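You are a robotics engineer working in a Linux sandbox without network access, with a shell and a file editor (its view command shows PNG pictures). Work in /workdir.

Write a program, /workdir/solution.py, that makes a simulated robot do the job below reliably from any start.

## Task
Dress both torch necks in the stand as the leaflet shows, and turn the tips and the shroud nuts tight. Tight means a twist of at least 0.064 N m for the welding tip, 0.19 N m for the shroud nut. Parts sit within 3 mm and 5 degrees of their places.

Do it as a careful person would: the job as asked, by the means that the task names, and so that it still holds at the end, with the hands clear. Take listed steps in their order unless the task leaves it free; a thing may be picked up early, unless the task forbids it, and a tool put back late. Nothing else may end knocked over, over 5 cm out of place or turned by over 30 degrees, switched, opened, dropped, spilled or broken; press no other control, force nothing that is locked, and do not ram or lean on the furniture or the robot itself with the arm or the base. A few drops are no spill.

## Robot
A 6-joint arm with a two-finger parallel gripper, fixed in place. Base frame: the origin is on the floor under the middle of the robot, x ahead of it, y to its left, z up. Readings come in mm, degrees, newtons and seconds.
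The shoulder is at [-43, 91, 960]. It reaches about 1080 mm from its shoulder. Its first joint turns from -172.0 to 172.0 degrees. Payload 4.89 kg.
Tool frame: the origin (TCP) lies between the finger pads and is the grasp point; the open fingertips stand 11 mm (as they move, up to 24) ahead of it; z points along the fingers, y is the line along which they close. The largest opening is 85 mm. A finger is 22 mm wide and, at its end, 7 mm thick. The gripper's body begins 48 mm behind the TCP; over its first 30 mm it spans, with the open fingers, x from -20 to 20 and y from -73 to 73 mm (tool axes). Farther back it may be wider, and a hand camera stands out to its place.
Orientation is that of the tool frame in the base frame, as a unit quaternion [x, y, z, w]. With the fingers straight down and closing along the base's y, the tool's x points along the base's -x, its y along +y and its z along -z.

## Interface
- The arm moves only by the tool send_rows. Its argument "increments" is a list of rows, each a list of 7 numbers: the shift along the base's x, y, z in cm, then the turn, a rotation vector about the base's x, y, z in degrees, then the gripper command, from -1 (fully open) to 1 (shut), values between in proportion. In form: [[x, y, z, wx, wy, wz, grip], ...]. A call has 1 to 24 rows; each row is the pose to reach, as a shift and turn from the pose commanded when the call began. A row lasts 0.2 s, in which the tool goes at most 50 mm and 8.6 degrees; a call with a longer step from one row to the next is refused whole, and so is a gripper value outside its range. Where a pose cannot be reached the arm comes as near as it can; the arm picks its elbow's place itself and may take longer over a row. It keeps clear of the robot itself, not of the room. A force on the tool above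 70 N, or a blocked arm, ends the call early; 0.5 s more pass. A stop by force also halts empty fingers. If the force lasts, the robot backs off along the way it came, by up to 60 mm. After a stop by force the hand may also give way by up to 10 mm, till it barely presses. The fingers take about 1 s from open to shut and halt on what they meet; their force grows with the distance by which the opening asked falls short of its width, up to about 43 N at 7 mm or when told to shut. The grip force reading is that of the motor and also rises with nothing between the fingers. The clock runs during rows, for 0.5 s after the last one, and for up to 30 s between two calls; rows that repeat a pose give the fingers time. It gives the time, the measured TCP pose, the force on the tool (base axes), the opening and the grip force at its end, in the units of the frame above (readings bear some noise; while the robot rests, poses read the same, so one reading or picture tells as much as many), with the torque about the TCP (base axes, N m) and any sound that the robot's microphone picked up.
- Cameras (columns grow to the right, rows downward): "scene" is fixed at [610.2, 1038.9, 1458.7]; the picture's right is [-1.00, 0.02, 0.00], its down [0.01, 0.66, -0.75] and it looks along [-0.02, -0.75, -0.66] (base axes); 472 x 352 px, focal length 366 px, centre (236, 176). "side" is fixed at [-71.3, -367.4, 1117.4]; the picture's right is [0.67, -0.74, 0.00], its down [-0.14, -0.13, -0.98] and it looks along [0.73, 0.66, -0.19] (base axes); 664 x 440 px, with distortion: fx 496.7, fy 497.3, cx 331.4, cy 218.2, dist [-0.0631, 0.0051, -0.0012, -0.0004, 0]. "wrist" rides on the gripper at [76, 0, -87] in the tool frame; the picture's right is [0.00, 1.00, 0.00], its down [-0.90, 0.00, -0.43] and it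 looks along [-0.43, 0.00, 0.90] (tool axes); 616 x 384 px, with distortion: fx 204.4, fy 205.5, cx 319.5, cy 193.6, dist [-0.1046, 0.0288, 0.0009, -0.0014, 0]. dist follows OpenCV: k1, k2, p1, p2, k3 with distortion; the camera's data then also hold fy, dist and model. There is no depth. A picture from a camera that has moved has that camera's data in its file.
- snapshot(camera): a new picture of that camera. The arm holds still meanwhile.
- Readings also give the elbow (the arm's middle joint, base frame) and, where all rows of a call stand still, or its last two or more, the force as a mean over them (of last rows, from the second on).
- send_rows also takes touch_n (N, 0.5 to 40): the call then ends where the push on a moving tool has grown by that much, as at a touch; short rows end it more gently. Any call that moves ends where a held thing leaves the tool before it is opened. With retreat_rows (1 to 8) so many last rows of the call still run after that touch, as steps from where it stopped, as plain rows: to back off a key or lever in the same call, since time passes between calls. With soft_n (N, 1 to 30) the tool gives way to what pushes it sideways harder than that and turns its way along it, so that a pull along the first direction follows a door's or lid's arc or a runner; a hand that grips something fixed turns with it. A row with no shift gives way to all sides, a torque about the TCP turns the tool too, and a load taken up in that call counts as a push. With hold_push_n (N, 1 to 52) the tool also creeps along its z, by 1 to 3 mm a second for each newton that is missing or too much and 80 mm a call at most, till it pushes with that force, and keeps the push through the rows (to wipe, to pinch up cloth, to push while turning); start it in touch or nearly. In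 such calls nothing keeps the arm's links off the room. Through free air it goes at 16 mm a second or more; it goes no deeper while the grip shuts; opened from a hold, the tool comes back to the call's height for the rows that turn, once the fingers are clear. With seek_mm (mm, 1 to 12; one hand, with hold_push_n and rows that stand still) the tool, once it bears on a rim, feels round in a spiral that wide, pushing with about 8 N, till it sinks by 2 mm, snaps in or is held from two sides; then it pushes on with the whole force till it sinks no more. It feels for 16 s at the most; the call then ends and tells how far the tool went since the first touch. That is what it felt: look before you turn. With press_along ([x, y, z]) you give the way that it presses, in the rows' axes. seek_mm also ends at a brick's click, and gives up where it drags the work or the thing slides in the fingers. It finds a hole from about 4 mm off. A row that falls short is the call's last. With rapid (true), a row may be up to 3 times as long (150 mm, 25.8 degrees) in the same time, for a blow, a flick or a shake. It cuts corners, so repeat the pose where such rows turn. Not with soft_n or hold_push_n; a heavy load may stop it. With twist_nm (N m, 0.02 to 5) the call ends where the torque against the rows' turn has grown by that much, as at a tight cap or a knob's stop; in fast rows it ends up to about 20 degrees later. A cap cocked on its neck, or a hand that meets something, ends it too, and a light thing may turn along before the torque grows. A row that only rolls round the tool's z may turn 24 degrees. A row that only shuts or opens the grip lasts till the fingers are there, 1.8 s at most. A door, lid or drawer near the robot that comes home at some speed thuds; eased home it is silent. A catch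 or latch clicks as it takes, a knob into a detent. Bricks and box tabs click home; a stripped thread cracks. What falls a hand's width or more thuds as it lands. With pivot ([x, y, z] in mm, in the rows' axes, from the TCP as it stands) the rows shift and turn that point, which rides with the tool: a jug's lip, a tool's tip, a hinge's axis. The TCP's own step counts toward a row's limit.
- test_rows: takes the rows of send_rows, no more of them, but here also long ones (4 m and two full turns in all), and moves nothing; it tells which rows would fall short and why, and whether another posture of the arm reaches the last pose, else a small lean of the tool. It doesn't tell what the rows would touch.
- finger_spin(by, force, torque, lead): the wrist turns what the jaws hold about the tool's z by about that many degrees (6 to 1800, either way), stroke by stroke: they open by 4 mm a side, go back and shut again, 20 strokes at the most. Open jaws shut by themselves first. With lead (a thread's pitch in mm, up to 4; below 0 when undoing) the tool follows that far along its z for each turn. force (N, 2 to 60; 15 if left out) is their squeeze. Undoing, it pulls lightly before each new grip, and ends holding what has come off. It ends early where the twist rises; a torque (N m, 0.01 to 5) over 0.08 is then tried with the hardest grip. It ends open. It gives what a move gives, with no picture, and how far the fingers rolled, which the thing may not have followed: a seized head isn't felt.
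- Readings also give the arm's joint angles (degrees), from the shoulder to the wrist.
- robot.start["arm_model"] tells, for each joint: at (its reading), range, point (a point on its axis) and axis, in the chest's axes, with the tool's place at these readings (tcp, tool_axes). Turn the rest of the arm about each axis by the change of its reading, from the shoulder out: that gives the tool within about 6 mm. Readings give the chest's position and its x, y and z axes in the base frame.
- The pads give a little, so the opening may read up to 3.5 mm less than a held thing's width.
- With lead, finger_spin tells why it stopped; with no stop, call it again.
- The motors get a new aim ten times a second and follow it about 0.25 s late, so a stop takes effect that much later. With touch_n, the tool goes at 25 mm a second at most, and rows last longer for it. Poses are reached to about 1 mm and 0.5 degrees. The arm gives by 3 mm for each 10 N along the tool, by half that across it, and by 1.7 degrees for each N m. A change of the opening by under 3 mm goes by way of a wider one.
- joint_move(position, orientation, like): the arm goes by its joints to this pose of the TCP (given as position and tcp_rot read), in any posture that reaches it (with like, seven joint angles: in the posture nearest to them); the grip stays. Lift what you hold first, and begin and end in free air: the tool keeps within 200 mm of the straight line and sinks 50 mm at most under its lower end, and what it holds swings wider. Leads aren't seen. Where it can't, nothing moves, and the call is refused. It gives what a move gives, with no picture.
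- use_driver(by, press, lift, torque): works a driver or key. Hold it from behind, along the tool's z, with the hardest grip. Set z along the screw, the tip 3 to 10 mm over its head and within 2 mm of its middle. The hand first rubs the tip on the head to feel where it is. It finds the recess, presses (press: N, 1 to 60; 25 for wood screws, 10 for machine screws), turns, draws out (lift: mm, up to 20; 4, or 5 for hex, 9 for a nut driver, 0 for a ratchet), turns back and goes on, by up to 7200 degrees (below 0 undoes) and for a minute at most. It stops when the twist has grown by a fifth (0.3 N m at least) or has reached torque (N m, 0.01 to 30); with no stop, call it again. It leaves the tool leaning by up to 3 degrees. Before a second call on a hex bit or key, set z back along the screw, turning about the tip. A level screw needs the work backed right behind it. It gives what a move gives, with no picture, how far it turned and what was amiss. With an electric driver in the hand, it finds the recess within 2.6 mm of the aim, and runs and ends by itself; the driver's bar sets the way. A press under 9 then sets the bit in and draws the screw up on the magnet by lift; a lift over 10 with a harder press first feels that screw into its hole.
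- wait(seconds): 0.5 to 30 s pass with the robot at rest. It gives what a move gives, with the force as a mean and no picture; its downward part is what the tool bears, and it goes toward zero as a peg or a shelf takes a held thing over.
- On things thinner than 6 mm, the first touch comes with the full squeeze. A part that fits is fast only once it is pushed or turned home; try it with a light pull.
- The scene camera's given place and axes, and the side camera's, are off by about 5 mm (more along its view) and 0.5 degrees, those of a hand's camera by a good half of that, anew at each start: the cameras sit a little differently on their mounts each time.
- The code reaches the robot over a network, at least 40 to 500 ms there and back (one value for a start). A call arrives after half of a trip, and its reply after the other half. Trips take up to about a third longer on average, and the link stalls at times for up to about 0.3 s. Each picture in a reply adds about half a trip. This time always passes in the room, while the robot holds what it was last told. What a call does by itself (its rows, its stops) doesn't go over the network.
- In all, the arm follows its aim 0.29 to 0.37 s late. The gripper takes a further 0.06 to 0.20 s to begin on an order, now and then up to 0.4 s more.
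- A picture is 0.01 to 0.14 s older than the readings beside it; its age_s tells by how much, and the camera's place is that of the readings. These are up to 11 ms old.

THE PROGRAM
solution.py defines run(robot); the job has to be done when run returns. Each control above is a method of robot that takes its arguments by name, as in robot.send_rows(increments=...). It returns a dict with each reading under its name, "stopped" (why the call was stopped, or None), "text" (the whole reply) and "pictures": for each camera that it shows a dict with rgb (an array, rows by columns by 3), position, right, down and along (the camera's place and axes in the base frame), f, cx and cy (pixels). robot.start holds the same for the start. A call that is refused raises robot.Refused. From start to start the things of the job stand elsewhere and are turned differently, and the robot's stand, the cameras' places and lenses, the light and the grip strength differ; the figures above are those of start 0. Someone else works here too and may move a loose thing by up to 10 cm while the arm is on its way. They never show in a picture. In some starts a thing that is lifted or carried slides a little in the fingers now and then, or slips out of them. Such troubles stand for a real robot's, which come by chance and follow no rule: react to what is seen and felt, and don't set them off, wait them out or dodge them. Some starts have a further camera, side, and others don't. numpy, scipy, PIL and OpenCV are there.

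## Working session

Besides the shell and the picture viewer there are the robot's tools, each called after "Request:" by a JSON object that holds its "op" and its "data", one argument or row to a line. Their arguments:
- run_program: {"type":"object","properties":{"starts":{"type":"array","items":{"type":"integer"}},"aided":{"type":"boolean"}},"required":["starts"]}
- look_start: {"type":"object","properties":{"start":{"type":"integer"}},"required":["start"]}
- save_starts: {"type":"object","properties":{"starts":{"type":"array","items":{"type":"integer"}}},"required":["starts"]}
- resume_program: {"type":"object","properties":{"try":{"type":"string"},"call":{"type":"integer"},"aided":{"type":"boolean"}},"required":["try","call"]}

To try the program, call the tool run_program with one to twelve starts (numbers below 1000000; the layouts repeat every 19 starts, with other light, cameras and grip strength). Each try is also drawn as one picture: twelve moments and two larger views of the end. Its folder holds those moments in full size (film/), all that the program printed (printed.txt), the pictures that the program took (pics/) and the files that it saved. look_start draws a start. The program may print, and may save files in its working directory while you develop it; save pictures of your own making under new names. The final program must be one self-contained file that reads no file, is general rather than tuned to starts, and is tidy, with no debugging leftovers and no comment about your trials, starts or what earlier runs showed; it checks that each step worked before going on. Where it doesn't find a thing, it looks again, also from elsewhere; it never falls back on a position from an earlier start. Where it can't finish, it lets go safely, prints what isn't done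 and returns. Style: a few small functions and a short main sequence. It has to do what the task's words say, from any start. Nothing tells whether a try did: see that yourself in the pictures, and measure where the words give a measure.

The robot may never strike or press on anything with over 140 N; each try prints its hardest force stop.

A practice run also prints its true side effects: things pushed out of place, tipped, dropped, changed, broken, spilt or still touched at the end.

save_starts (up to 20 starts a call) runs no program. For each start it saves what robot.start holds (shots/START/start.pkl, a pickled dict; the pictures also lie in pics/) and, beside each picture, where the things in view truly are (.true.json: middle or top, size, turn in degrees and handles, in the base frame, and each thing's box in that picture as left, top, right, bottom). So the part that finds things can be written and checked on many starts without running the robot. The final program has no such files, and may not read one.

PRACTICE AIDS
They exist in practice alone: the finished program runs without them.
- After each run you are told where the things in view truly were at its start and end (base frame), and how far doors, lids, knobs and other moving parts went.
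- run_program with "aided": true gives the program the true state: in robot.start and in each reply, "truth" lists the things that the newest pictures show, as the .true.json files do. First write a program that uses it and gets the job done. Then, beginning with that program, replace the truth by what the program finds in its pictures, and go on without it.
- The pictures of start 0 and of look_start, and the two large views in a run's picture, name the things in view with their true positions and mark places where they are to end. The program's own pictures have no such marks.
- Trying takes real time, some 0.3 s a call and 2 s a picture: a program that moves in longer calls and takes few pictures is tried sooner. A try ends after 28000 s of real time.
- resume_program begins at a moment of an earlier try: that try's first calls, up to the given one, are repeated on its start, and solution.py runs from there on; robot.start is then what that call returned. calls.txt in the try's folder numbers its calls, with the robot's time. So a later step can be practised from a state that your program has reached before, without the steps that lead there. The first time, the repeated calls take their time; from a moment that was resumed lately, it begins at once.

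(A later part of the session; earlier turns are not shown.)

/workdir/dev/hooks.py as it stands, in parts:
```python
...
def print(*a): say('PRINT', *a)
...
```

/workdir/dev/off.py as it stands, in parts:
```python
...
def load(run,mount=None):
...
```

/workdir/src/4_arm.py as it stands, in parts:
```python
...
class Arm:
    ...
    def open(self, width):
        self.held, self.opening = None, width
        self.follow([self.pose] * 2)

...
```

```bash
cd /workdir && cat src/6_look.py src/7_steps.py
```

```text
# ---------------------------------------------------------------- looking about

def sweep(arm, bench, radius, distance):
    """Views along an arc over the bench."""
    bearings = list(range(-60, 61, 20))
    bearings = bearings[::-1] if arm.pose.position[1] > 0 else bearings
    centre = np.r_[arm.base[:2], bench.height]
    return [arm.look_at(centre + radius * heading(bearing), distance, 90, bench) for bearing in bearings]


def views_round(arm, bench, point, distance):
    """Views of a point from three sides."""
    rolls = (-130, -10, 110) if joints(arm.pose, arm.base)[5] < 0 else (110, -10, -130)
    return [arm.look_at(point, distance, roll, bench) for roll in rolls]


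def fit_necks(views, necks, height_doubt):
    """Fits the necks' places, their common height and the camera's mount to the views."""
    freedom = np.zeros((11, 18))
    freedom[range(4), [0, 1, 6, 7]] = 10
    freedom[4, [2, 8]] = height_doubt
    freedom[5:, 12:] = np.diag([4, 4, 4, 0.5, 0.5, 0.5])
    return fit(views, necks, freedom, slack=12)


def measure_necks(arm, bench, far_views):
    """Measures the necks from many sides and by touch, and with them how the camera sits on its mount."""
    views = [view for neck in bench.necks for view in views_round(arm, bench, neck.foot, 65)]
    necks = fit_necks(views, bench.necks, 0.01)
    if abs(np.linalg.norm(necks[0].foot - necks[1].foot) - NECK_SPACING) > 4 or min(match(views, neck) for neck in necks) < 0.25:
        return False
    over = Pose(necks[1].at(fingertip(0) + 20), arm.pose.rotation)
    arm.shut()
    arm.settle(over)
    touched = not arm.rise_to(over.position[2] - 40, step=2, touch_n=3)
    top = arm.measured.position[2] - fingertip(0)
    arm.rise_to(over.position[2] + 20)
    if touched:
        views = [view.remount(views[0].mount) for view in views + best_views(far_views, necks[0].foot, 2)]
        bench.necks = fit_necks(views, [Part(NECK, [*neck.foot[:2], top]) for neck in necks], 0.01)
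        bench.height, arm.mount = top - NECK_HEIGHT, views[0].mount
    return touched


def look_for_holder(arm, bench, far_views):
    """Measures the holder from close by, where it seems to stand at a new place."""
    holder = bench.new_holder(far_views)
    if holder:
        views = views_round(arm, bench, holder[0] + UP * HOLDER[2], 110)
        holder = bench.new_holder(views)
        if holder:
            bench.fit_holder(views, *holder)


def survey(arm, bench):
    """Finds the stand and then everything round it."""
    views = []
    for radius in (740, 600, 820):
        views += sweep(arm, bench, radius, 340)
        bench.find_grey(views)
        if bench.find_necks(views):
            bench.find_leaflet(views)
            if measure_necks(arm, bench, views):
                break
    else:
        raise Trouble('the stand is nowhere to be seen')
    for view in views:
        view.remount(arm.mount)
    bench.find_top(views, arm.base)
    bench.find_leaflet(views)
    look_for_holder(arm, bench, views)
    for kind in bench.missing():
        for sure, part in bench.search(kind, views, fallen=False):
            if sure > SURE:
                bench.add(part)
    if bench.missing():
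        look_again(arm, bench, bench.stand[0])


def inspect(arm, bench, guess):
    """Looks at a likely part from close by. Gives the belief that it is one, and the part as it rests."""
    views = bench.past_necks(views_round(arm, bench, guess.middle, 85))
    best = lambda ways, count: sorted(ways, key=lambda way: -match(views, way)[0])[:count]
    ways = [guess] + bench.resting(guess.kind, guess.coloured.middle[:2], fallen=True)
    ways = best([best_pose(views, [way], 12, 2) for way in ways], 4)
    lying = [way.moved(0, turn(UP, angle)) for way in ways[:2] for angle in (0, 180) if abs(way.axis[2]) < 0.5]
    propped = [way.moved(UP * (way.length * abs(angle) / 115 - drop), turn(square_to(way.axis), angle))
               for way in lying for angle in (-14, -7, 0, 7, 14) for drop in {0, bench.floor(way.middle[:2]) - bench.height}]
    ways += best([best_pose(views, [way], 4, 1) for way in propped], 4)
    part = best([refit(views, way, np.diag([2, 2, 1.5]), np.diag([3, 3, 5])) for way in ways], 1)[0]
    return belief(views, part, bench.grey), part.moved(0, turn(heading(0), 180)) if part.symmetric and part.axis[2] < -0.7 else part


def forget_moved(arm, bench, views):
    """Forgets the parts that the views no longer show where they were."""
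    for part in list(bench.loose):
        near = [view for view in best_views(views, part.middle, 3) if unit(view.eye - part.middle)[2] > 0.75]
        if near and match(near, part, grid([-2, 0, 2], [-2, 0, 2], [0])).max() < 0.18 and part.sunk < 0:
            bench.loose.remove(part)
    if LINER in bench.missing() or TIP in bench.missing():
        look_for_holder(arm, bench, views)


def wider_looks(arm, bench, place):
    """Sets of views: round a place, all over the bench, and then where a shroud or nut stood that may hide a part."""
    yield views_round(arm, bench, place, 220)
    yield sweep(arm, bench, 820, 300)
    yield sweep(arm, bench, 560, 260)
    for part in [part for part in bench.loose if part.kind in (SHROUD, NUT) and np.linalg.norm(part.middle - place) < 100]:
        if part in bench.loose and lay_out(arm, bench, part):
            yield views_round(arm, bench, part.foot, 220)


def look_again(arm, bench, place):
    """Sees which parts have moved and looks for all that are missing, first round a place."""
    place, tried, faint = np.r_[place[:2], bench.height], [], []
    for views in wider_looks(arm, bench, place):
        forget_moved(arm, bench, bench.past_necks(views))
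        leave_out(views, [part.surface() for part in bench.loose if part.kind is SHROUD])
        for kind in bench.missing():
            guesses = [pair for pair in bench.search(kind, views, fallen=True) if pair[0] > 0.1]
            guesses.sort(key=lambda pair: np.linalg.norm(pair[1].middle - place) / 1500 - pair[0])
            limit = len(tried) + 4
            for _, guess in guesses:
                fresh = all(other.kind is not kind or np.linalg.norm(guess.middle - other.middle) > 15 for other in tried)
                if fresh and len(tried) < limit and kind in bench.missing() and bench.is_free(guess.middle[:2], 4):
                    tried.append(guess)
                    sure, part = inspect(arm, bench, guess)
                    if sure > LIKELY:
                        bench.add(part)
                    elif sure > FAINT:
                        faint.append(part)
        if not bench.missing():
            return
    for part in faint:
        bench.add(part)
# ---------------------------------------------------------------- handling a part

def reach_down(arm, bench, pose, opening=None):
    """Comes down on a pose from above, gently. False where the hand meets something."""
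    hover = pose.shifted(UP * HOVER)
    if (hover.rotation * arm.pose.rotation.inv()).magnitude() > 0.1 or np.linalg.norm(hover.position - arm.pose.position) > 15:
        arm.travel(hover, bench, opening)
    arm.settle(hover)
    if not arm.rise_to(pose.position[2] + 3, step=5, touch_n=6):
        return False
    arm.settle(pose)
    return True


def let_go(arm, kind):
    arm.open(kind.width + OPENING)
    arm.rise_to(arm.pose.position[2] + HOVER, step=8)


def set_down(arm, bench):
    """Lowers the held part where it is, till it touches something, and lets go."""
    kind, arm.held = arm.held.kind, None
    arm.rise_to(bench.height + fingertip(kind.width), step=5, touch_n=5)
    let_go(arm, kind)


def take(arm, bench, part, goals, goal_cloud):
    """Looks at a part from close by and grips it. None where no grip leads to a goal."""
    kind, grip = part.kind, plan(arm, bench, part, goals, goal_cloud)
    if not grip:
        return None
    arm.travel(grip.pick.shifted(UP * HOVER), bench, grip.held.kind.width + OPENING)
    views = [arm.look()]
    bench.loose.remove(part)
    part = refit(views, best_pose(views, [part], 9 if part.axis[2] > 0.999 else 2, 1), [(2, 0, 0), (0, 2, 0)], [UP * 3])
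    if (match(views, part)[0] < 0.3) if part.sunk > 0 else (belief(views, part, bench.grey) < 0.05):
        raise Trouble(f'the {kind.name} is no longer where it was')
    grip = plan(arm, bench, part, goals, goal_cloud)
    if not grip:
        raise Trouble(f'there is no room to grip the {kind.name}')
    bench.loose.append(part)
    kind = grip.held.kind
    gripped = reach_down(arm, bench, grip.pick, kind.width + OPENING) and abs(arm.shut() - kind.width) < 3
    bench.loose.remove(part)
    if not gripped:
        let_go(arm, kind)
        raise Trouble(f'the fingers missed the {kind.name}')
    arm.held = grip.held
    return grip


def lay_out(arm, bench, part):
    """Moves a part that is hemmed in or upside down into the open, upright or with its top toward the robot.

    False where it can't be gripped.
    """
    place = bench.open_place(part)
    goals = bench.resting(part.kind, place, fallen=part.axis[2] < 0.7)
    if part.axis[2] < 0.7:
        goals += [goal.moved(0, turn(UP, 180)) for goal in goals if part.symmetric]
        goals = [goal for goal in goals if goal.axis[:2] @ unit(arm.base[:2] - place) > 0.5]
    grip = take(arm, bench, part, goals, bench.obstacles([part]))
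    if not grip:
        return False
    reach_down(arm, bench, grip.put.shifted(UP))
    let_go(arm, grip.held.kind)
    laid = grip.held.carried(grip.put)
    sure, laid = inspect(arm, bench, Part(part.kind, laid.foot, laid.axis))
    if sure > FAINT:
        bench.add(laid)
    return True


def make_room(arm, bench, part):
    """Moves a part into the open, or else one that stands in the hand's way."""
    distance = lambda other: np.linalg.norm(other.middle - part.middle)
    crowd = sorted((other for other in bench.loose if distance(other) < 110 and other.sunk < 0), key=distance)
    if not any(lay_out(arm, bench, other) for other in crowd):
        bench.loose.remove(part)
        raise Trouble(f'there is no room to grip the {part.kind.name}')


def measure_held(arm):
    """Sees whether the part has slid down in the fingers."""
    view = arm.look()
    view.clear = view.frame
    part, slides = arm.held.carried(view.pose), np.arange(-2, 9.1, 0.5)
    scores = np.array([match([view], part.moved(-UP * slide), step=0.8, way=UP)[0] for slide in slides])
    if scores.max() > 1.1 * scores[slides < 1.5].max():
        arm.held = part.moved(-UP * (slides[scores.argmax()] + 0.5)).carried(view.pose.inverse())


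def enter(arm, mouth):
    """Feels the held part's foot into or over the mouth, and gives the hand's pose just above it.

    `mouth` is the hand's pose at which the foot should be right at the mouth.
    """
    ahead, stops = mouth.rotation.apply([0, 1, 0]), np.zeros((0, 3))
    for x, y in ((0, 0), (1, 0), (-1, 0), (0, 0.8), (0, -0.8), (2, 0), (-2, 0), (3, 0), (-3, 0)):
        over = mouth.shifted(1.3 * (x * np.cross(ahead, UP) + y * ahead) + UP * 3)
        arm.settle(over)
        arm.settle(over.shifted(UP * -6))
        arm.rest()
        if arm.force[2] < 5.5:
            return over
        stops = np.vstack([stops, arm.measured.position])
        arm.settle(over)
    if np.ptp(stops[:, 2]) < 1.3:
        raise Trouble(f"the {arm.held.kind.name} doesn't go onto the neck")
    deepest = stops[stops[:, 2] < stops[:, 2].min() + 0.5].mean(0)
    arm.settle(Pose(deepest, over.rotation).at_height(over.position[2]))
    return arm.pose


def insert(arm, bench, neck, grip):
    """Carries the held part over the neck and lowers it as far as the hand has room."""
    kind, stack = grip.held.kind, bench.stack_surface(neck)
    seat = neck.at(kind.seat)
    over = grip.put.shifted(UP * (stack[:, 2].max() + 12 - seat[2]))
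    arm.travel(over, bench)
    arm.settle(over)
    measure_held(arm)
    put = Pose(seat - over.rotation.apply(arm.held.foot), over.rotation)
    depth = put.position[2] + max(hand_overlap(stack, put, hand_boxes(kind.width), 1.5) + 1.2, -0.5)
    line = enter(arm, put.shifted(UP * (kind.mouth - kind.seat)))
    for _ in range(3):
        if arm.pose.position[2] < depth + 1.5 or arm.rise_to(depth, step=3, touch_n=8) or arm.pose.position[2] < depth + 4:
            return
        arm.settle(line.at_height(arm.pose.position[2]))
    raise Trouble(f"the {kind.name} doesn't go down on the neck")


def tighten(arm, twist):
    """Turns the gripped part on in small steps. True once the wrist reads safely more than the twist."""
    moments = [0]
    for _ in range(32):
        arm.follow([Pose(arm.pose.position, turn(UP, -2.5) * arm.pose.rotation)])
        moments.append(arm.reading['moment'][2])
        if np.mean(moments[-2:]) > twist + 0.1:
            return True
    return np.convolve(moments, np.full(10, 0.1)).max() > twist + 0.02


def screw(arm, bench, neck, kind):
    """Runs a threaded part down and turns it tight."""
    thread, stack = kind.thread, bench.stack_surface(neck)
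    rotation = turn(UP, arm.bearing(neck.foot)) * DOWN
    poses = [grip_pose(Part(kind, neck.at(kind.seat - down)), rotation) for down in (0, thread.depth)]
    start, end = (pose.shifted(UP * max(hand_overlap(stack, pose, hand_boxes(kind.width), 1.5) + 1.2, 0)) for pose in poses)
    if not (arm.held and all(abs(arm.held.at(height)[0]) < 1 for height in (0, 40))):
        if arm.held:
            let_go(arm, kind)
        reach_down(arm, bench, start, kind.width + OPENING)
    lead = thread.pitch * (start.position[2] - end.position[2]) / thread.depth
    arm.held, options = None, {'lead': lead} if lead > 0.5 else {}
    for _ in range(6):
        arm.note(arm.robot.finger_spin(by=900, force=15, torque=max(0.075, 0.85 * thread.twist), **options))
        stopped, options = arm.reading['stopped'], {}
        arm.open(kind.width + OPENING)
        arm.settle(end)
        if abs(arm.shut() - kind.width) > 3:
            break
        if stopped and tighten(arm, thread.twist):
            return let_go(arm, kind)
    let_go(arm, kind)
    raise Trouble(f"the {kind.name} doesn't come tight")


# ---------------------------------------------------------------- the job

def liner_shows(arm, bench, neck):
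    """Looks down the neck's bore, a little from the side, for the dark hole in a liner's head."""
    aside = (turn(UP, arm.bearing(neck.foot) + 135) * DOWN).apply(arm.camera * [1, 1, 0] - [17, 0, 0])
    view = arm.look_at(neck.foot - aside, -25, 135, bench)
    places = neck.at(LINER.seat + LINER.outer[-1][1]) + grid(*[np.arange(-0.75, 0.8, 0.25)] * 2, [0])
    light = lambda points: sample(view.image, view.project(points)).sum(-1)
    around = np.min([light(places + 1.3 * heading(angle)) for angle in range(0, 360, 30)], axis=0)
    return (light(places) / around).min() < 0.65


def is_on_neck(arm, bench, neck, kind, from_here=False):
    """Looks whether a part of this kind is on the neck."""
    if kind is LINER:
        return liner_shows(arm, bench, neck)
    view = arm.look() if from_here else arm.look_at(neck.foot, 70, 100, bench)
    heights = kind.seat + np.arange(-1 - (kind.thread.depth if kind.thread else 0), 1.1)
    return max(belief([view], Part(kind, neck.at(height)), bench.grey) for height in heights) > (0.07 if kind is NUT else 0.2)


def fetch(arm, bench, kind, neck):
    """Takes a part of a kind, after moving it into the open if need be, and sets it on the neck."""
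    goal = Part(kind, neck.at(kind.seat))
    for _ in range(4):
        parts = sorted((part for part in bench.loose if part.kind is kind), key=lambda part: np.linalg.norm(part.middle - goal.middle))
        for part in parts:
            grip = take(arm, bench, part, [goal], bench.obstacles(bench.stack(neck)))
            if grip:
                try:
                    return insert(arm, bench, neck, grip)
                except Trouble:
                    if arm.held:
                        reach_down(arm, bench, grip.pick.shifted(UP))
                        let_go(arm, kind)
                    raise
        if parts:
            make_room(arm, bench, parts[0])
    raise Trouble(f'no {kind.name} is at hand')


def fit_part(arm, bench, kind, neck):
    """Fits one part and checks it. After a mishap it looks about and tries again."""
    mishap = None
    for _ in range(8):
        try:
            if mishap is None:
                fetch(arm, bench, kind, neck)
            elif not is_on_neck(arm, bench, neck, kind):
                look_again(arm, bench, mishap)
                fetch(arm, bench, kind, neck)
            if kind.thread:
                screw(arm, bench, neck, kind)
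            elif arm.held:
                let_go(arm, kind)
                if not is_on_neck(arm, bench, neck, kind, from_here=True):
                    raise Trouble(f"the {kind.name} doesn't show on the neck")
            return bench.placed.append(Part(kind, neck.at(kind.seat - (kind.thread.depth if kind.thread else 0))))
        except (Trouble, arm.robot.Refused) as trouble:
            print(f'Trying again: {trouble}.')
            mishap = arm.pose.position
            if arm.held:
                set_down(arm, bench)
    raise Trouble(f'the {kind.name} could not be fitted')


def run(robot):
    arm, bench = Arm(robot), Bench()
    try:
        survey(arm, bench)
        for kind in STEPS:
            for neck in bench.necks:
                fit_part(arm, bench, kind, neck)
        print('Both necks are dressed, and their tips and nuts are tight.')
    except (Trouble, robot.Refused) as trouble:
        undone = [kind.name for kind in STEPS for _ in range(2)][len(bench.placed):]
        print(f'Giving up: {trouble}. Not fitted: {", ".join(undone)}.')
    arm.rise_to(arm.pose.position[2] + HOVER)
```

```bash
cd /workdir && cat src/2_vision.py; cat dev/hooks.py; cat dev/t29.py; cat dev/sum.sh; ls runs/027_start90; python3 -c "
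import pickle
s=pickle.load(open('shots/0/start.pkl','rb'));print(s['arm_model'])"
```

```text
# ---------------------------------------------------------------- seeing

class View:
    """A picture of the hand camera. `mount` corrects the camera's given place and axes."""

    def __init__(self, picture, pose, width, mount):
        self.image = cv2.GaussianBlur(picture['rgb'].astype(np.float32), (0, 0), 0.6)
        self.given_eye = np.array(picture['position'], float)
        self.given_axes = Rot.from_matrix([picture['right'], picture['down'], picture['along']]).as_matrix()
        self.focal = np.array([picture['f'], picture.get('fy', picture['f'])])
        self.centre = np.array([picture['cx'], picture['cy']])
        self.lens = np.array(picture.get('dist', np.zeros(5)), float)
        self.pose, self.paints = pose, {}
        self.remount(mount)
        self.frame = np.pad(np.ones(np.subtract(self.image.shape[:2], 6), np.float32), 3)
        self.clear = self.frame.copy()
        for points in corners(pose, hand_boxes(width)[:5]).reshape(-1, 8, 3):
            self.cover(points)

    def cover(self, points):
        """Leaves out of account what a thing with these points hides."""
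        cv2.fillConvexPoly(self.clear, cv2.convexHull(np.round(self.project(points)).astype(np.int32)), 0)

    def remount(self, mount):
        self.mount = mount
        self.eye = self.given_eye + mount[:3] @ self.given_axes
        self.axes = Rot.from_rotvec(mount[3:], degrees=True).as_matrix() @ self.given_axes
        return self

    def project(self, points):
        q = (points - self.eye) @ self.axes.T
        depth = np.maximum(q[..., 2], 1e-3)
        x, y = np.clip(q[..., 0] / depth, -3, 3), np.clip(q[..., 1] / depth, -3, 3)
        k1, k2, p1, p2, k3 = self.lens
        r2 = x * x + y * y
        gain = 1 + r2 * (k1 + r2 * (k2 + r2 * k3))
        return self.centre + self.focal * np.stack([x * gain + 2 * p1 * x * y + p2 * (r2 + 2 * x * x),
                                                    y * gain + p1 * (r2 + 2 * y * y) + 2 * p2 * x * y], -1)

    def normals(self, points, directions):
        """Where an outline shows in the picture, and its normals there."""
        uv = self.project(points)
        along = unit(self.project(points + 0.1 * directions) - uv)
        return uv, np.stack([-along[..., 1], along[..., 0]], -1)

    def shows(self, points):
        return sample(self.clear, self.project(points))

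    def likeness(self, paint, grey, uv):
        if paint not in self.paints:
            self.paints[paint] = painted(self.image / grey, paint).astype(np.float32)
        return sample(self.paints[paint], uv)


def leave_out(views, surfaces):
    """The views, without what the things with these surfaces hide."""
    for view in views:
        for surface in surfaces:
            if (surface - view.eye).dot(view.axes[2]).min() > 10:
                view.cover(surface)
    return views


def sample(image, uv):
    flat = np.asarray(uv, np.float32).reshape(-1, 2)
    rows = np.pad(flat, ((0, -len(flat) % 1024), (0, 0))).reshape(-1, 1024, 2)
    values = cv2.remap(image, rows, None, cv2.INTER_LINEAR, borderMode=cv2.BORDER_REPLICATE)
    return values.reshape(-1, *image.shape[2:])[:len(flat)].reshape((*uv.shape[:-1], *image.shape[2:]))


def ramp(value, low, high):
    return np.clip((value - low) / (high - low), 0, 1)


def painted(image, paint):
    """How much each pixel, given as a multiple of the bench's grey, looks like a paint (0 to 1)."""
    r, g, b = np.moveaxis(image, -1, 0)
    light = (r + g + b) / 3
    chroma = np.ptp(image, axis=-1) / (light + 0.15)
    plain = ramp(chroma, 0.45, 0.25)
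    if paint == 'bench':
        return ramp(chroma, 0.16, 0.08) * ramp(np.abs(light - 0.97), 0.3, 0.2)
    if paint == 'paper':
        return plain * ramp(light, 1.0, 1.5)
    if paint == 'steel':
        return plain * ramp(light, 0.6, 0.8) * ramp(light / cv2.GaussianBlur(light, (0, 0), 3), 1.03, 1.15)
    if paint in ('white', 'black'):
        light /= np.clip(cv2.medianBlur(np.clip(light * 100, 0, 255).astype(np.uint8), 41), 65, 140) / np.float32(100)
        return plain * (ramp(light, 1.05, 1.3) if paint == 'white' else ramp(light, 0.65, 0.4))
    hue = np.degrees(np.arctan2(np.sqrt(3) * (g - b), 2 * r - g - b))
    wanted, spread = {'red': (2, 10), 'copper': (22, 10), 'brass': (42, 10), 'blue': (-145, 25)}[paint]
    return ramp(chroma, 0.2, 0.6) * np.exp(-0.5 * ((hue - wanted) / spread) ** 2)


def contrast(view, uv, direction):
    return np.linalg.norm(sample(view.image, uv + 0.7 * direction) - sample(view.image, uv - 0.7 * direction), axis=-1)


def match(views, part, shifts=np.zeros((1, 3)), step=1.2, way=None):
    """How well the part's outline lies on edges in the views, for each shift of the part (0 to 1).

    Given a `way`, only those edges count that would show a shift in that direction.
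    """
    total, weight = 0, 0
    for view in views:
        uv, normal = view.normals(*part.outline(view.eye, step))
        middle = view.project(part.middle)
        uv = uv + (view.project(part.middle + shifts) - middle)[:, None]
        across, along = contrast(view, uv, normal), contrast(view, uv, normal[:, ::-1] * [1, -1])
        telling = np.ones(1) if way is None else (normal @ (view.project(part.middle + way) - middle)) ** 2
        shown = sample(view.clear, uv) * telling / telling.mean()
        total += (shown * np.maximum(across - along, 0) / (across + 12)).mean(1)
        weight += shown.mean(1)
    return total / np.maximum(weight, 0.6)


def nearest_edges(view, uv, normal, reach):
    """Moves outline points along their normals onto the edges within reach (px), and weighs them."""
    s = np.arange(-reach - 0.75, reach + 0.76, 0.25)
    colour = sample(view.image, uv[:, None] + s[:, None] * normal[:, None])
    slope, s = np.linalg.norm(colour[:, 4:] - colour[:, :-4], axis=-1), s[3:-3]
    before, here, after = slope[:, :-2], slope[:, 1:-1], slope[:, 2:]
    merit = here * (here >= before) * (here > after) * np.exp(-0.5 * (s / (0.6 * reach)) ** 2)
    best = np.arange(len(uv)), merit.argmax(1)
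    between = 0.5 * (before - after)[best] / np.minimum((before - 2 * here + after)[best], -1e-6)
    offset = s[best[1]] + 0.25 * np.clip(between, -0.5, 0.5)
    return uv + offset[:, None] * normal, (merit[best] > 0) * here[best] / (here[best] + 10) * sample(view.clear, uv)


def pixel_shift(view, uv, normal, reach):
    """The shift in the picture, within reach (px), that lays an outline best on edges."""
    shifts = grid(*[np.arange(-reach, reach + 0.1, 0.75)] * 2)
    strength = contrast(view, uv + shifts[:, None], normal)
    return shifts[(strength / (strength + 20)).mean(1).argmax()]


def fit(views, parts, freedom, slack=0):
    """Lays the parts' outlines on the edges in the views and returns the parts so moved.

    Each row of `freedom` is one way in which things may be off, at its likely size: a shift and
    a turn for each part, then for the camera's mount. `slack` (px) widens the first search.
    """
    mount = views[0].mount

    def posed(x):
        *twists, remount = (x @ freedom).reshape(-1, 6)
        for view in views:
            view.remount(mount + remount)
        return [(t[:3], Rot.from_rotvec(t[3:], degrees=True)) for t in twists]

    def misfit(x):
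        moves, errors = posed(x), [0.5 * x]
        for view, i, points, normal, edges, weight in sightings:
            uv = view.project(moves[i][1].apply(points) + parts[i].middle + moves[i][0])
            errors.append(((uv - edges) * normal).sum(1) * weight)
        return np.concatenate(errors)

    def robust(z):
        rho = np.array([np.log1p(z), 1 / (1 + z), -1 / (1 + z) ** 2])
        rho[:, :len(x)] = np.array([z, 1 + 0 * z, 0 * z])[:, :len(x)]
        return rho

    x = np.zeros(len(freedom))
    for reach in (2.5, 2, 1.5, 1.2):
        sightings = []
        for i, (shift, rotation) in enumerate(posed(x)):
            part = parts[i].moved(shift, rotation)
            for view in views:
                points, directions = part.outline(view.eye)
                uv, normal = view.normals(points, directions)
                uv = uv + (pixel_shift(view, uv, normal, slack) if slack else 0)
                sightings.append((view, i, rotation.inv().apply(points - part.middle), normal,
                                  *nearest_edges(view, uv, normal, reach)))
        x, slack = least_squares(misfit, x, loss=robust, f_scale=0.3, max_nfev=15).x, 0
    return [part.moved(*move) for part, move in zip(parts, posed(x))]


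def refit(views, part, shifts, turns, slack=0):
    """The part as the views show it, where it may be off by these shifts and turns."""
    rows = [np.r_[shift, np.zeros(9)] for shift in shifts] + [np.r_[0, 0, 0, angle, np.zeros(6)] for angle in turns]
    return fit(views, [part], np.array(rows), slack)[0]


def best_views(views, point, count):
    """The views that show a point from nearest by."""
    showing = [view for view in views if view.shows(point + 12 * np.vstack([np.eye(3), -np.eye(3)])).mean() > 0.6]
    return sorted(showing, key=lambda view: np.linalg.norm(view.eye - point))[:count]


def best_pose(views, guesses, reach, step):
    """Of the guesses, each shifted about on the level, the one that matches the views best."""
    shifts = grid(*[np.arange(-reach, reach + 0.1, step)] * 2, [0.0])
    scores = np.array([match(views, guess, shifts, 2.0) for guess in guesses])
    i, k = np.unravel_index(scores.argmax(), scores.shape)
    return guesses[i].moved(shifts[k])


def belief(views, part, grey):
    """How sure it is that the part is there, by outline and paint (0 to 1)."""
    piece, paint = part.coloured, 0
    surface = piece.surface() - piece.middle
    for view in views:
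        inside = view.likeness(part.kind.paint, grey, view.project(piece.middle + 0.85 * surface))
        around = view.likeness(part.kind.paint, grey, view.project(piece.middle + unit(surface) * (piece.radius + piece.length)))
        paint += (inside.mean() - around.mean()) / len(views)
    plenty = 0.2 if part.kind.paint in ('white', 'steel', 'brass') else 0.35 if part.kind is TIP else 0.5
    return match(views, part)[0] * ramp(paint, 0.0, plenty)


def paint_map(views, cells, height, paint, grey):
    """How much the cells of a map, raised to a height, look like a paint, in the mean of the views."""
    points = np.dstack([cells, np.broadcast_to(height, cells.shape[:2])])
    total, weight = 0, 1e-6
    for view in views:
        uv = view.project(points)
        near = sample(view.clear, uv) / np.linalg.norm(points - view.eye, axis=-1) ** 2 * 300 ** 2
        total, weight = total + near * view.likeness(paint, grey, uv), weight + near
    return (total / weight).astype(np.float32)


def cells_round(centre, reach):
    steps = np.arange(-reach, reach + 1, CELL)
    return grid(steps, steps).reshape(len(steps), len(steps), 2) + centre[:2]


def spots(likeness, radius):
    """Stands out where the map has a blob of about this radius, but not along lines and edges."""
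    sigma = radius / CELL
    xx, yy, xy = (gaussian_filter(likeness, sigma, order) for order in ((2, 0), (0, 2), (1, 1)))
    return np.maximum(-(xx + yy) - np.hypot(xx - yy, 2 * xy), 0) * sigma ** 2


def peaks(score, cells, count):
    """The places of the map's highest peaks, best first, and their values."""
    tops = (score == maximum_filter(score, 7)) & (score > 0)
    order = np.argsort(-score[tops])[:count]
    return cells[tops][order], score[tops][order]


def best_patch(likeness, cells, pattern, angles):
    """The place and heading at which a pattern, a function of (along, across), fits the map best."""
    offsets, results = cells_round(np.zeros(2), 240), []
    for angle in angles:
        kernel = pattern(offsets @ heading(angle)[:2], offsets @ heading(angle + 90)[:2]).astype(np.float32)
        score = cv2.filter2D(likeness, -1, kernel / np.maximum(kernel, 0).sum(), borderType=cv2.BORDER_CONSTANT)
        results.append((score.max(), cells.reshape(-1, 2)[score.argmax()], angle))
    return max(results, key=lambda result: result[0])




# ======== dev hooks
import time as _t, pickle as _pk, traceback as _tb, functools as _ft
np.set_printoptions(suppress=True, linewidth=200, precision=2)
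_log = open('log.txt', 'w'); _G = {'views': [], 'tag': [], 'truth': None, 't0': _t.time()}
def say(*a):
    arm = _G.get('arm'); print_('%6.1f' % (arm.reading['t'] if arm else 0), *a, file=_log, flush=True)
print_ = print
def print(*a): say('PRINT', *a)
def pp(p): return '%s %s ax %s' % (p.kind.name, p.middle.round(1), p.axis.round(3)) if p is not None else None
def true_near(p):
    T = [t for t in (_G['truth'] or []) if t['name'] == p.kind.name]
    if not T: return ''
    t = min(T, key=lambda t: np.linalg.norm(p.middle - t['centre']))
    return 'TRUE d=%s tilt %s' % ((p.middle - t['centre']).round(1), t['tilt'])
def _wrap(name, after=None, holder=None):
    g = globals() if holder is None else None
    f = g[name] if g else getattr(holder, name)
    @_ft.wraps(f)
    def w(*a, **k):
        _G['tag'].append(name)
        try:
            r = f(*a, **k)
            if after:
                try: after(r, *a, **k)
                except Exception as e: say('hook failed', name, e)
            return r
        finally: _G['tag'].pop()
    if g: g[name] = w
    else: setattr(holder, name, w)
class _Robot:
    def __init__(s, robot): s.r = robot; s.start = robot.start; s.Refused = robot.Refused
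    def __getattr__(s, n):
        def f(**k):
            r = getattr(s.r, n)(**k)
            if n == 'snapshot': _G['truth'] = r.get('truth'); _G['pic'] = r['pictures'][k['camera']]; return r
            ex = [l for l in r['text'].split('\n') if not l.startswith(('t:', 'position', 'tcp_rot', 'contact_f', 'moment', 'grip_w', 'grasp_f', 'joint', 'elbow', 'chest', 'mean f', 'truth'))]
            print_(r['t'], '/'.join(_G['tag'][-2:]), n, len(k.get('increments', [])), {a: b for a, b in k.items() if a not in ('increments', 'like', 'orientation', 'position')}, np.round(k.get('position', []), 1), r['position'], 'F', r.get('mean force', r['contact_force']), 'M', r['moment'], 'w', r['grip_width'], 'j6', r['joint angles'][6], '|'.join(ex)[:200], file=_G['calls'], flush=True)
            if _G['tag'][-1:] == ['tighten']: _G.setdefault('ramp', []).append(r['moment'][2])
            if ex and n != 'finger_spin' and 'as much as was asked' not in r['text']: say('   REPLY', '/'.join(_G['tag']), '|'.join(ex)[:160])
            if n == 'finger_spin': say('   spin', '|'.join(ex)[:70], r['position'])
            return r
        return f
_G['calls'] = open('moves.txt', 'w')
def _looked(v, arm):
    d = dict(_G['pic']); d['rgb'] = cv2.imencode('.png', d['rgb'][..., ::-1])[1].tobytes(); h = arm.held
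    _G['views'].append(dict(pic=d, p=v.pose.position, q=v.pose.rotation.as_quat(), w=arm.reading['grip_width'], mount=arm.mount, tag=list(_G['tag']), t=arm.reading['t'], truth=_G['truth'],
        held=None if h is None else (h.kind.name, h.foot, h.axis), job=_G.get('job')))
    _pk.dump(_G['views'][-1], _G['vf']); _G['vf'].flush()
_G['vf'] = open('views.pk', 'wb')
_wrap('look', _looked, Arm); _wrap('travel', None, Arm)
_wrap('measure_necks', lambda r, arm, b, v: say('necks', r, b.necks[0].foot, b.necks[1].foot, np.linalg.norm(b.necks[0].foot - b.necks[1].foot).round(2), 'mount', arm.mount))
_wrap('survey', lambda r, arm, b: say('survey: missing', [k.name for k in b.missing()], 'holder', b.holder, 'leaflet', b.leaflet, ))
_wrap('search', lambda r, b, kind, views, fallen: fallen and say('search', kind.name, fallen, [(round(float(s), 2), p.middle.round().tolist(), round(float(p.axis[2]), 1)) for s, p in r[:4]]), Bench)
_wrap('add', lambda r, b, p: _G['tag'][0] != 'survey' and say('add', p in b.loose, pp(p), true_near(p)), Bench)
_wrap('plan', lambda g, arm, b, p, *a: say(' plan NONE', pp(p)) if g is None else say(' plan', 'axis %s w %.0f' % (g.held.axis.round(2), g.held.kind.width), 'roll %.0f %.0f' % (joints(g.pick, arm.base)[5], joints(g.put, arm.base)[5])))
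_wrap('belief', lambda r, views, p, grey: _G.update(maxb=r) or _G['tag'][-2] in ('take', 'inspect') and say('  belief %.2f' % r, pp(p), true_near(p)))
_wrap('match', lambda r, views, p, *a, **k: _G['tag'][-2:-1] == ['take'] and not a and say('  match %.2f' % r[0], pp(p), true_near(p)))
_mh = measure_held
def measure_held(arm):
    h = arm.held; _mh(arm); say('  held', (arm.held.foot - h.foot).round(1), true_near(h.carried(arm.measured)))
_wrap('fit_holder', lambda r, b, views, *a: say('holder', a, b.holder, [round(float(match(views, p)[0]), 2) for p in b.in_holder(LINER) + b.in_holder(TIP)], true_near(b.in_holder(TIP)[1])), Bench)
_wrap('enter', lambda r, arm, mouth: say('  entered', r and (r.position - mouth.position)[:2], 'F', arm.force))
_wrap('insert', lambda r, arm, *a: say('  lowered', arm.measured.position, 'F', arm.force))
_wrap('tighten', lambda r, arm, t: say('   tighten', r, len(_G['ramp']), _G.pop('ramp')[-9:], 'w', arm.reading['grip_width']))
_wrap('is_on_neck', lambda r, *a, **k: say('  on neck', r))
for _n in ('take', 'measure_held', 'screw', 'inspect', 'look_again', 'sweep', 'lay_out'): _wrap(_n)
_fit_part = fit_part
def fit_part(arm, bench, kind, neck):
    _G['job'] = (kind.name, neck.foot); say('##', kind.name, 'real %.0f' % (_t.time() - _G['t0'])); return _fit_part(arm, bench, kind, neck)
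_init = Arm.__init__
def _init2(s, robot): _init(s, robot); _G['arm'] = s
Arm.__init__ = _init2
_run = run
def run(robot):
    try: _run(_Robot(robot)); say('END real %.0f' % (_t.time() - _G['t0']))
    except Exception: say('EXC', _tb.format_exc())
"offline plan for stuck cases: t29.py RUN"
exec(open('/workdir/dev/off.py').read())
import re,time
def setup(run):
    s=int(run.split('start')[1])
    class R: start=pickle.load(open(f'/workdir/shots/{s%19}/start.pkl','rb'))
    arm=Arm(R); L=open(f'/workdir/runs/{run}/log.txt').read(); b=Bench(); f=lambda s:np.array(s.replace(',',' ').split(),float)
    m=re.search(r'necks True \[(.*?)\] \[(.*?)\]',L); b.necks=[Part(NECK,f(m[1])),Part(NECK,f(m[2]))]; b.height=b.necks[0].foot[2]-136
    a=[f(x) for x in re.findall(r'array\(\[(.*?)\]\)',re.search('survey.*',L)[0])]; b.holder=(a[0],unit(a[1])); b.leaflet=(a[2],unit(a[3]))
    m=list(re.finditer(r'([\d.]+)  plan NONE (.*?) \[(.*?)\] ax \[(.*?)\]',L[:L.index('no room')]))[-1]; t0=float(m[1]); k=K[m[2]]; ax=unit(f(m[4])); p=Part(k,f(m[3])-ax*k.outer[-1][1]/2,ax)
    fh=open(f'/workdir/runs/{run}/views.pk','rb'); T=[]
    while True:
        d=pickle.load(fh)
        if d['t']>t0: break
        T=d['truth'] if len(d['truth'])>=len(T)-3 else T
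    b.loose=[p]
    for t in T:
        if t['name'] in K and np.linalg.norm(p.middle-t['centre'])>6:
            q=Part(K[t['name']],np.array(t['centre'])-UP*K[t['name']].outer[-1][1]/2)
            (b.placed if q.middle[2]>830 else b.loose).append(q)
    return arm,b,p
def goals_for(arm,b,part):
    place=b.open_place(part); goals=b.resting(part.kind,place,fallen=part.axis[2]<0.7)
    if part.axis[2]<0.7:
        goals += [goal.moved(0, turn(UP, 180)) for goal in goals if part.symmetric]
        goals = [goal for goal in goals if goal.axis[:2] @ unit(arm.base[:2] - place) > 0.5]
    return goals
if __name__=='__main__':
  for run in sys.argv[1:]:
    arm,b,p=setup(run); n=b.necks[0]; print(run,'base',arm.base,p.kind.name,p.middle,[(q.kind.name,q.middle.round().tolist()) for q in b.loose+b.placed if 0<np.linalg.norm((q.middle-p.middle)[:2])<110])
    cloud=b.obstacles([p])
    for goal in (Part(p.kind,n.at(p.kind.seat)),goals_for(arm,b,p)[0]):
        t=time.time(); fl=max(p.bottom,b.height); picks=[*picks_across(p,goal,fl),*(picks_endwise(p,fl) if goal.axis[2]<0.7 else [])]; st=np.zeros(4,int); best=99
        for c,q,pose in picks:
            boxes=hand_boxes(q.kind.width+OPENING); h=hand_overlap(cloud,pose,boxes,1); r=all(arm_line(pose.shifted(UP*x),arm.base) is not None for x in (0,70))
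            st+=[1,h<=0,r,h<=0 and r and arm.overlap(pose,cloud,b.height,boxes,1)<=0]
            if r: best=min(best,h)
        g=plan(arm,b,p,[goal] if goal.middle[2]>800 else goals_for(arm,b,p),b.obstacles(b.stack(n)+[p])); print('   PLAN',g and (g.held.axis.round(2),g.held.kind.width),end='')
        print('   all, hand free, reachable, all ok',st,'least overlap %.1f'%best,'%.0fs'%(time.time()-t))
#!/bin/bash
# sum.sh RUN : one line per trouble
for d in /workdir/runs/$1_start*; do echo "== $(basename $d)"; grep -hE "PRINT|END|EXC|heard|Error|Refused|left the|DEV|hook" $d/log.txt | grep -v "dev drop" | sed 's/PRINT Trying again: //' | cut -c1-${2:-110} | uniq -f1 | head -${3:-16}; done
calls.txt
film
film.png
log.txt
moves.txt
pics
printed.txt
solution.py
views.pk
{'at': [48.51, -12.36, 0.0, 103.87, 91.5, 90.0, 48.51], 'range': [[-170.0, 170.0], [-95.0, 112.0], [0.0, 0.0], [2.0, 164.0], [-66.0, 273.0], [-170.0, 170.0], [-175.0, 175.0]], 'point': [[60.0, 0.0, 0.0], [-43.4, 91.4, 0.0], [-43.4, 91.4, 0.0], [-5.5, -63.5, 415.2], [254.1, 230.0, 404.8], [159.0, 314.2, 404.8], [225.2, 389.1, 304.8]], 'axis': [[0.0, 0.0, 1.0], [-0.7491, 0.6625, 0.0], [0.0, 0.0, 0.0], [-0.7491, 0.6625, 0.0], [0.7491, -0.6625, 0.0], [-0.6625, -0.7491, 0.0001], [-0.0001, 0.0, -1.0]], 'slides': [False, False, False, False, False, False, False], 'tcp': [225.2, 389.1, 162.8], 'tool_axes': [[-1.0, -0.0001, 0.0001], [0.0, 1.0, 0.0], [-0.0001, 0.0, -1.0]]}
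```

```bash
cd /workdir && cat runs/027_start90/printed.txt | head -30; grep -n "leant" -r runs/027_start90/ --include=*.txt | head; grep -n -B3 -A12 "## insulator" runs/027_start90/log.txt | cut -c1-200 | head -70
```

```text
runs/027_start90/log.txt:80: 943.8    REPLY take the forearm leant on something, up to 30 N
runs/027_start90/log.txt:81: 947.0    REPLY take the forearm leant on something, up to 39 N|hardest press of base, trunk or arm so far: 38 N
runs/027_start90/log.txt:82: 948.0    REPLY take the forearm leant on something, up to 62 N|hardest press of base, trunk or arm so far: 61 N
runs/027_start90/log.txt:83: 949.8    REPLY take the forearm leant on something, up to 31 N|hardest press of base, trunk or arm so far: 61 N
runs/027_start90/log.txt:84: 952.1    REPLY take the forearm leant on something, up to 18 N|hardest press of base, trunk or arm so far: 61 N
runs/027_start90/moves.txt:352:947.0 take send_rows 12 {'touch_n': 6} [] [884.8, 597.8, 778.6] F [0.0, 0.3, 0.0] M [0.02, -0.01, 0.0] w 34.5 j6 12.7 the forearm leant on something, up to 30 N
runs/027_start90/moves.txt:353:948.0 take joint_move 0 {} [884.1 597.9 767.4] [885.4, 597.9, 779.2] F [-0.4, -0.7, 0.7] M [0.0, 0.01, 0.03] w 34.5 j6 12.7 the forearm leant on something, up to 39 N|hardest press of base, trunk or arm so far: 38 N
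runs/027_start90/moves.txt:354:949.8 take send_rows 2 {} [] [885.1, 596.7, 778.3] F [-0.93, -0.5, 6.99] M [0.02, -0.03, -0.01] w 19.0 j6 12.6 the forearm leant on something, up to 62 N|hardest press of base, trunk or arm so far: 61 N
runs/027_start90/moves.txt:355:952.1 take send_rows 2 {} [] [885.6, 597.9, 779.4] F [-0.2, -0.12, 1.47] M [0.01, 0.0, -0.01] w 34.3 j6 12.6 the forearm leant on something, up to 31 N|hardest press of base, trunk or arm so far: 61 N
runs/027_start90/moves.txt:356:954.5 take send_rows 8 {} [] [884.7, 598.2, 827.0] F [0.0, 0.6, 0.3] M [0.0, 0.01, 0.03] w 34.3 j6 12.6 the forearm leant on something, up to 18 N|hardest press of base, trunk or arm so far: 61 N
65- 861.9   entered [0. 0.] F [-0.12  0.14 -0.01]
66- 867.1   lowered [760.  358.7 897.8] F [-0.1  0.  -0.6]
67- 880.9   on neck True
68: 880.9 ## insulator ring real 1105
69- 880.9  plan axis [ 0.  0. -1.] w 22 roll 158 141
70- 889.1   belief 0.59 insulator ring [688.7 396.5 747.1] ax [0. 0. 1.] TRUE d=[-0.3 -0.5  0.1] tilt 0
71- 889.1  plan axis [ 0.  0. -1.] w 22 roll 158 156
72- 909.1   held [0. 0. 0.] TRUE d=[-0.2 -0.6  0.4] tilt 0
73- 912.8   entered [0. 0.] F [-0.01 -0.08  0.11]
74- 916.7   lowered [770.5 460.2 867.3] F [-1.3 -0.9  0.7]
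75- 921.9   on neck True
76: 921.9 ## insulator ring real 1144
77- 921.9  plan axis [-0.57 -0.   -0.82] w 22 roll -13 134
78- 938.4   belief 0.65 insulator ring [891.6 599.9 747.1] ax [0. 0. 1.] TRUE d=[-0.4 -0.1  0.1] tilt 0
79- 938.4  plan axis [-0.57 -0.   -0.82] w 22 roll -13 -16
80- 943.8    REPLY take the forearm leant on something, up to 30 N
81- 947.0    REPLY take the forearm leant on something, up to 39 N|hardest press of base, trunk or arm so far: 38 N
82- 948.0    REPLY take the forearm leant on something, up to 62 N|hardest press of base, trunk or arm so far: 61 N
83- 949.8    REPLY take the forearm leant on something, up to 31 N|hardest press of base, trunk or arm so far: 61 N
84- 952.1    REPLY take the forearm leant on something, up to 18 N|hardest press of base, trunk or arm so far: 61 N
85- 954.5 PRINT Trying again: the fingers missed the insulator ring.
86- 954.5    REPLY is_on_neck/travel hardest press of base, trunk or arm so far: 61 N
87- 956.8    REPLY is_on_neck/travel hardest press of base, trunk or arm so far: 61 N
88- 958.8    REPLY is_on_neck/travel hardest press of base, trunk or arm so far: 61 N
```

```bash
cd /workdir && sed -n 1,12p runs/027_start90/log.txt | cut -c1-260; sed -n 340,358p runs/027_start90/moves.txt | cut -c1-220; sed -n 88,110p runs/027_start90/log.txt | cut -c1-200; grep -n "94[0-9]\.[0-9]" runs/027_start90/calls.txt | cut -c1-200 | head -20; cat dev/off.py
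```

```text
 103.0 necks True [770.18 459.67 876.13] [770.17 339.81 876.13] 119.86 mount [ 0.69  2.51 -2.58 -0.04 -0.31  0.13]
 128.2 holder (array([830.18, 144.74, 740.13]), array([0., 1., 0.])) (array([831.18, 143.74, 740.13]), array([-0.02, -1.  ,  0.  ])) [0.54, 0.52, 0.42, 0.41] TRUE d=[-0.  -0.8 -0.5] tilt 0
 128.2 survey: missing [] holder (array([831.18, 143.74, 740.13]), array([-0.02, -1.  ,  0.  ])) leaflet (array([908.18, 321.74, 740.13]), array([ 0.03, -1.  ,  0.  ]))
 128.2 ## neck liner real 198
 128.2  plan axis [ 0.  0. -1.] w 8 roll -126 -114
 147.4   match 0.60 neck liner [831.3 210.9 772. ] ax [0. 0. 1.] TRUE d=[-0.7 -1.1  0. ] tilt 0
 147.4  plan axis [ 0.  0. -1.] w 8 roll -126 -129
 164.1 DEV DROP neck liner [806.01 355.62 924.16]
 165.9 PRINT Trying again: dev drop.
 182.9   on neck False
 202.5 search neck liner True [(0.53, [832.0, 358.0, 744.0], 0.0), (0.53, [832.0, 358.0, 744.0], 0.0), (0.53, [832.0, 358.0, 744.0], 0.0), (0.52, [832.0, 359.0, 744.0], 0.0)]
 241.2   belief 0.52 neck liner [832.7 358.6 744. ] ax [0.19 0.98 0.03] TRUE d=[-0.3 -0.4  1. ] tilt 88
911.6 insert/enter joint_move 0 {} [770.2 459.7 899.4] [769.9, 459.6, 899.2] F [1.2, 0.6, -0.3] M [-0.01, 0.03, -0.04] w 21.5 j6 -156.3 
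912.8 insert/enter wait 0 {'seconds': 0.5} [] [769.9, 459.6, 899.4] F [-0.01, -0.08, 0.11] M [0.0, 0.01, 0.01] w 21.5 j6 -156.3 
914.8 insert send_rows 6 {'touch_n': 8} [] [770.3, 459.6, 883.0] F [-0.6, 3.5, 1.6] M [0.07, 0.01, 0.08] w 21.5 j6 -156.3 
916.7 insert send_rows 6 {'touch_n': 8} [] [770.5, 460.2, 867.3] F [-1.3, -0.9, 0.7] M [-0.01, 0.04, 0.0] w 21.5 j6 -156.2 
918.3  send_rows 2 {} [] [770.5, 460.2, 867.3] F [-0.5, -0.26, -0.21] M [-0.01, 0.04, -0.01] w 34.5 j6 -156.2 
920.7  send_rows 8 {} [] [768.9, 459.2, 925.6] F [-0.4, 0.0, -0.3] M [0.02, -0.04, -0.03] w 34.5 j6 -156.2 
921.9 is_on_neck/look wait 0 {'seconds': 0.5} [] [769.0, 459.2, 926.0] F [0.08, -0.06, 0.22] M [-0.02, -0.01, 0.0] w 34.5 j6 -156.3 
933.0 take/travel send_rows 20 {} [] [851.9, 551.0, 871.2] F [1.2, 0.1, 0.0] M [-0.02, 0.02, 0.0] w 34.5 j6 -41.3 
936.0 take/travel send_rows 11 {} [] [882.8, 596.7, 859.6] F [-0.19, 0.05, 0.07] M [0.01, -0.01, -0.04] w 34.5 j6 12.6 
937.2 take/travel send_rows 2 {} [] [883.8, 595.9, 827.9] F [0.8, 0.7, 0.6] M [0.0, 0.01, 0.02] w 34.5 j6 12.6 
938.4 take/look wait 0 {'seconds': 0.5} [] [883.7, 596.0, 827.8] F [0.08, -0.25, -0.1] M [0.0, 0.0, 0.03] w 34.5 j6 12.6 
943.8 take joint_move 0 {} [884.1 597.9 827.4] [884.1, 597.9, 827.0] F [-0.5, 0.7, -0.2] M [0.0, -0.02, -0.01] w 34.5 j6 12.6 
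947.0 take send_rows 12 {'touch_n': 6} [] [884.8, 597.8, 778.6] F [0.0, 0.3, 0.0] M [0.02, -0.01, 0.0] w 34.5 j6 12.7 the forearm leant on something, up to 30 N
948.0 take joint_move 0 {} [884.1 597.9 767.4] [885.4, 597.9, 779.2] F [-0.4, -0.7, 0.7] M [0.0, 0.01, 0.03] w 34.5 j6 12.7 the forearm leant on something, up to 39 N|hardest press of base, trunk or arm so far: 38 N
949.8 take send_rows 2 {} [] [885.1, 596.7, 778.3] F [-0.93, -0.5, 6.99] M [0.02, -0.03, -0.01] w 19.0 j6 12.6 the forearm leant on something, up to 62 N|hardest press of base, trunk or arm so far: 61 N
952.1 take send_rows 2 {} [] [885.6, 597.9, 779.4] F [-0.2, -0.12, 1.47] M [0.01, 0.0, -0.01] w 34.3 j6 12.6 the forearm leant on something, up to 31 N|hardest press of base, trunk or arm so far: 61 N
954.5 take send_rows 8 {} [] [884.7, 598.2, 827.0] F [0.0, 0.6, 0.3] M [0.0, 0.01, 0.03] w 34.3 j6 12.6 the forearm leant on something, up to 18 N|hardest press of base, trunk or arm so far: 61 N
956.8 is_on_neck/travel send_rows 2 {} [] [884.6, 596.7, 859.8] F [1.2, -0.5, 0.1] M [-0.03, 0.05, -0.01] w 34.3 j6 12.6 hardest press of base, trunk or arm so far: 61 N
958.8 is_on_neck/travel send_rows 2 {} [] [884.6, 596.8, 859.8] F [0.01, -0.13, -0.18] M [0.03, 0.01, 0.02] w 85.3 j6 12.6 hardest press of base, trunk or arm so far: 61 N
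 958.8    REPLY is_on_neck/travel hardest press of base, trunk or arm so far: 61 N
 963.5    REPLY is_on_neck/travel hardest press of base, trunk or arm so far: 61 N
 965.7    REPLY is_on_neck/look hardest press of base, trunk or arm so far: 61 N
 966.9   on neck False
 966.9    REPLY look_again/travel hardest press of base, trunk or arm so far: 61 N
 970.7    REPLY look_again/look hardest press of base, trunk or arm so far: 61 N
 971.9    REPLY look_again/travel hardest press of base, trunk or arm so far: 61 N
 977.8    REPLY look_again/look hardest press of base, trunk or arm so far: 61 N
 979.0    REPLY look_again/travel hardest press of base, trunk or arm so far: 61 N
 985.0    REPLY look_again/look hardest press of base, trunk or arm so far: 61 N
 986.1 search insulator ring True [(0.56, [898.0, 596.0, 747.0], 1.0), (0.56, [898.0, 596.0, 747.0], 1.0), (0.0, [788.0, 459.0, 763.0], 0.0), (0.0, [813.0, 446.0, 763.0], 0.0)]
 986.1    REPLY look_again/inspect/travel hardest press of base, trunk or arm so far: 61 N
 993.4    REPLY look_again/inspect/look hardest press of base, trunk or arm so far: 61 N
 994.6    REPLY look_again/inspect/travel hardest press of base, trunk or arm so far: 61 N
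1000.5    REPLY look_again/inspect/look hardest press of base, trunk or arm so far: 61 N
1001.7    REPLY look_again/inspect/travel hardest press of base, trunk or arm so far: 61 N
1007.5    REPLY look_again/inspect/look hardest press of base, trunk or arm so far: 61 N
1008.8   belief 0.60 insulator ring [897.6 595.9 747.9] ax [-0.02  0.01  1.  ] TRUE d=[-0.4 -1.1  0.9] tilt 0
1008.8 add True insulator ring [897.6 595.9 747.9] ax [-0.02  0.01  1.  ] TRUE d=[-0.4 -1.1  0.9] tilt 0
1008.8  plan axis [-0.5   0.   -0.87] w 22 roll -13 117
1008.8    REPLY take/travel hardest press of base, trunk or arm so far: 61 N
1018.6    REPLY take/travel hardest press of base, trunk or arm so far: 61 N
1020.4    REPLY take/travel hardest press of base, trunk or arm so far: 61 N
420:420 943.8 s joint_move
421:421 947.0 s send_rows
422:422 948.0 s joint_move
423:423 949.8 s send_rows
814:814 1945.5 s finger_spin
815:815 1946.7 s send_rows
816:816 1947.9 s joint_move
817:817 1949.5 s send_rows
"offline harness"
import glob,json,sys,os,numpy as np,cv2
src=''.join(open(f).read() for f in sorted(glob.glob('/workdir/src/[1-9]_*.py')))
exec(compile(src,'src','exec'))
np.set_printoptions(suppress=True,linewidth=170,precision=2)
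CAM=np.array([[0,1,0],[-0.9,0,-0.43],[-0.43,0,0.9]]); CAM=Rot.from_matrix(CAM).as_matrix()
def lv(path,width=85,mount=np.zeros(6)):
    path=path.replace('.png',''); c=json.load(open(path+'.json')); c['rgb']=cv2.imread(path+'.png')[...,::-1].copy()
    A=np.array([c['right'],c['down'],c['along']]); R=Rot.from_matrix(A.T@CAM); p=np.array(c['position'])-R.apply([76,0,-87])
    v=View(c,Pose(p,R),width,np.array(mount,float)); v.p,v.R,v.raw,v.name=p,R,c['rgb'],os.path.basename(path); return v
def crop(v,parts,half=40,s=4,at=None,col=(0,255,0)):
    c=np.round(v.project(parts[0].middle if at is None else at)).astype(int)
    M=np.array([[s,0,-(c[0]-half)*s],[0,s,-(c[1]-half)*s]],float)
    im=cv2.warpAffine(v.raw,M,(2*half*s,2*half*s),flags=cv2.INTER_CUBIC)
    for p in parts:
        for uv in v.project(p.outline(v.eye,2.0)[0]):
            cv2.circle(im,tuple(np.round((uv*s+M[:,2])*4).astype(int).tolist()),2,col,-1,cv2.LINE_AA,2)
    cv2.putText(im,v.name[:3],(3,14),0,0.5,(255,255,0),1)
    return im
def sheet(ims,cols,out='/tmp/a.png'):
    ims=list(ims)
    while len(ims)%cols: ims.append(np.zeros_like(ims[0]))
    cv2.imwrite(out,np.vstack([np.hstack(ims[i:i+cols]) for i in range(0,len(ims),cols)])[...,::-1])
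import pickle
K={k.name:k for k in STEPS}
def load(run,mount=None):
    f=open(f'/workdir/runs/{run}/views.pk','rb'); D=[]
    while True:
        try: D.append(pickle.load(f))
        except Exception: break
    V=[]
    for i,d in enumerate(D):
        c=dict(d['pic']); c['rgb']=cv2.imdecode(np.frombuffer(c['rgb'],np.uint8),1)[...,::-1].copy()
        v=View(c,Pose(d['p'],Rot.from_quat(d['q'])),d['w'],D[-1]['mount'] if mount is None else mount); v.raw,v.name,v.d=c['rgb'],'%03d'%i,d; v.tag='/'.join(d['tag'][:-1]); V.append(v)
    return V

def mk(d):
    c=dict(d['pic']); c['rgb']=cv2.imdecode(np.frombuffer(c['rgb'],np.uint8),1)[...,::-1].copy()
    v=View(c,Pose(d['p'],Rot.from_quat(d['q'])),d['w'],d['mount']); v.raw,v.name,v.d=c['rgb'],d.get('run','')[-2:],d; return v
def tru(d,name,near):
    T=[t for t in d['truth'] or [] if t['name']==name]
    return min(T,key=lambda t:np.linalg.norm(near-t['centre'])) if T else None
```

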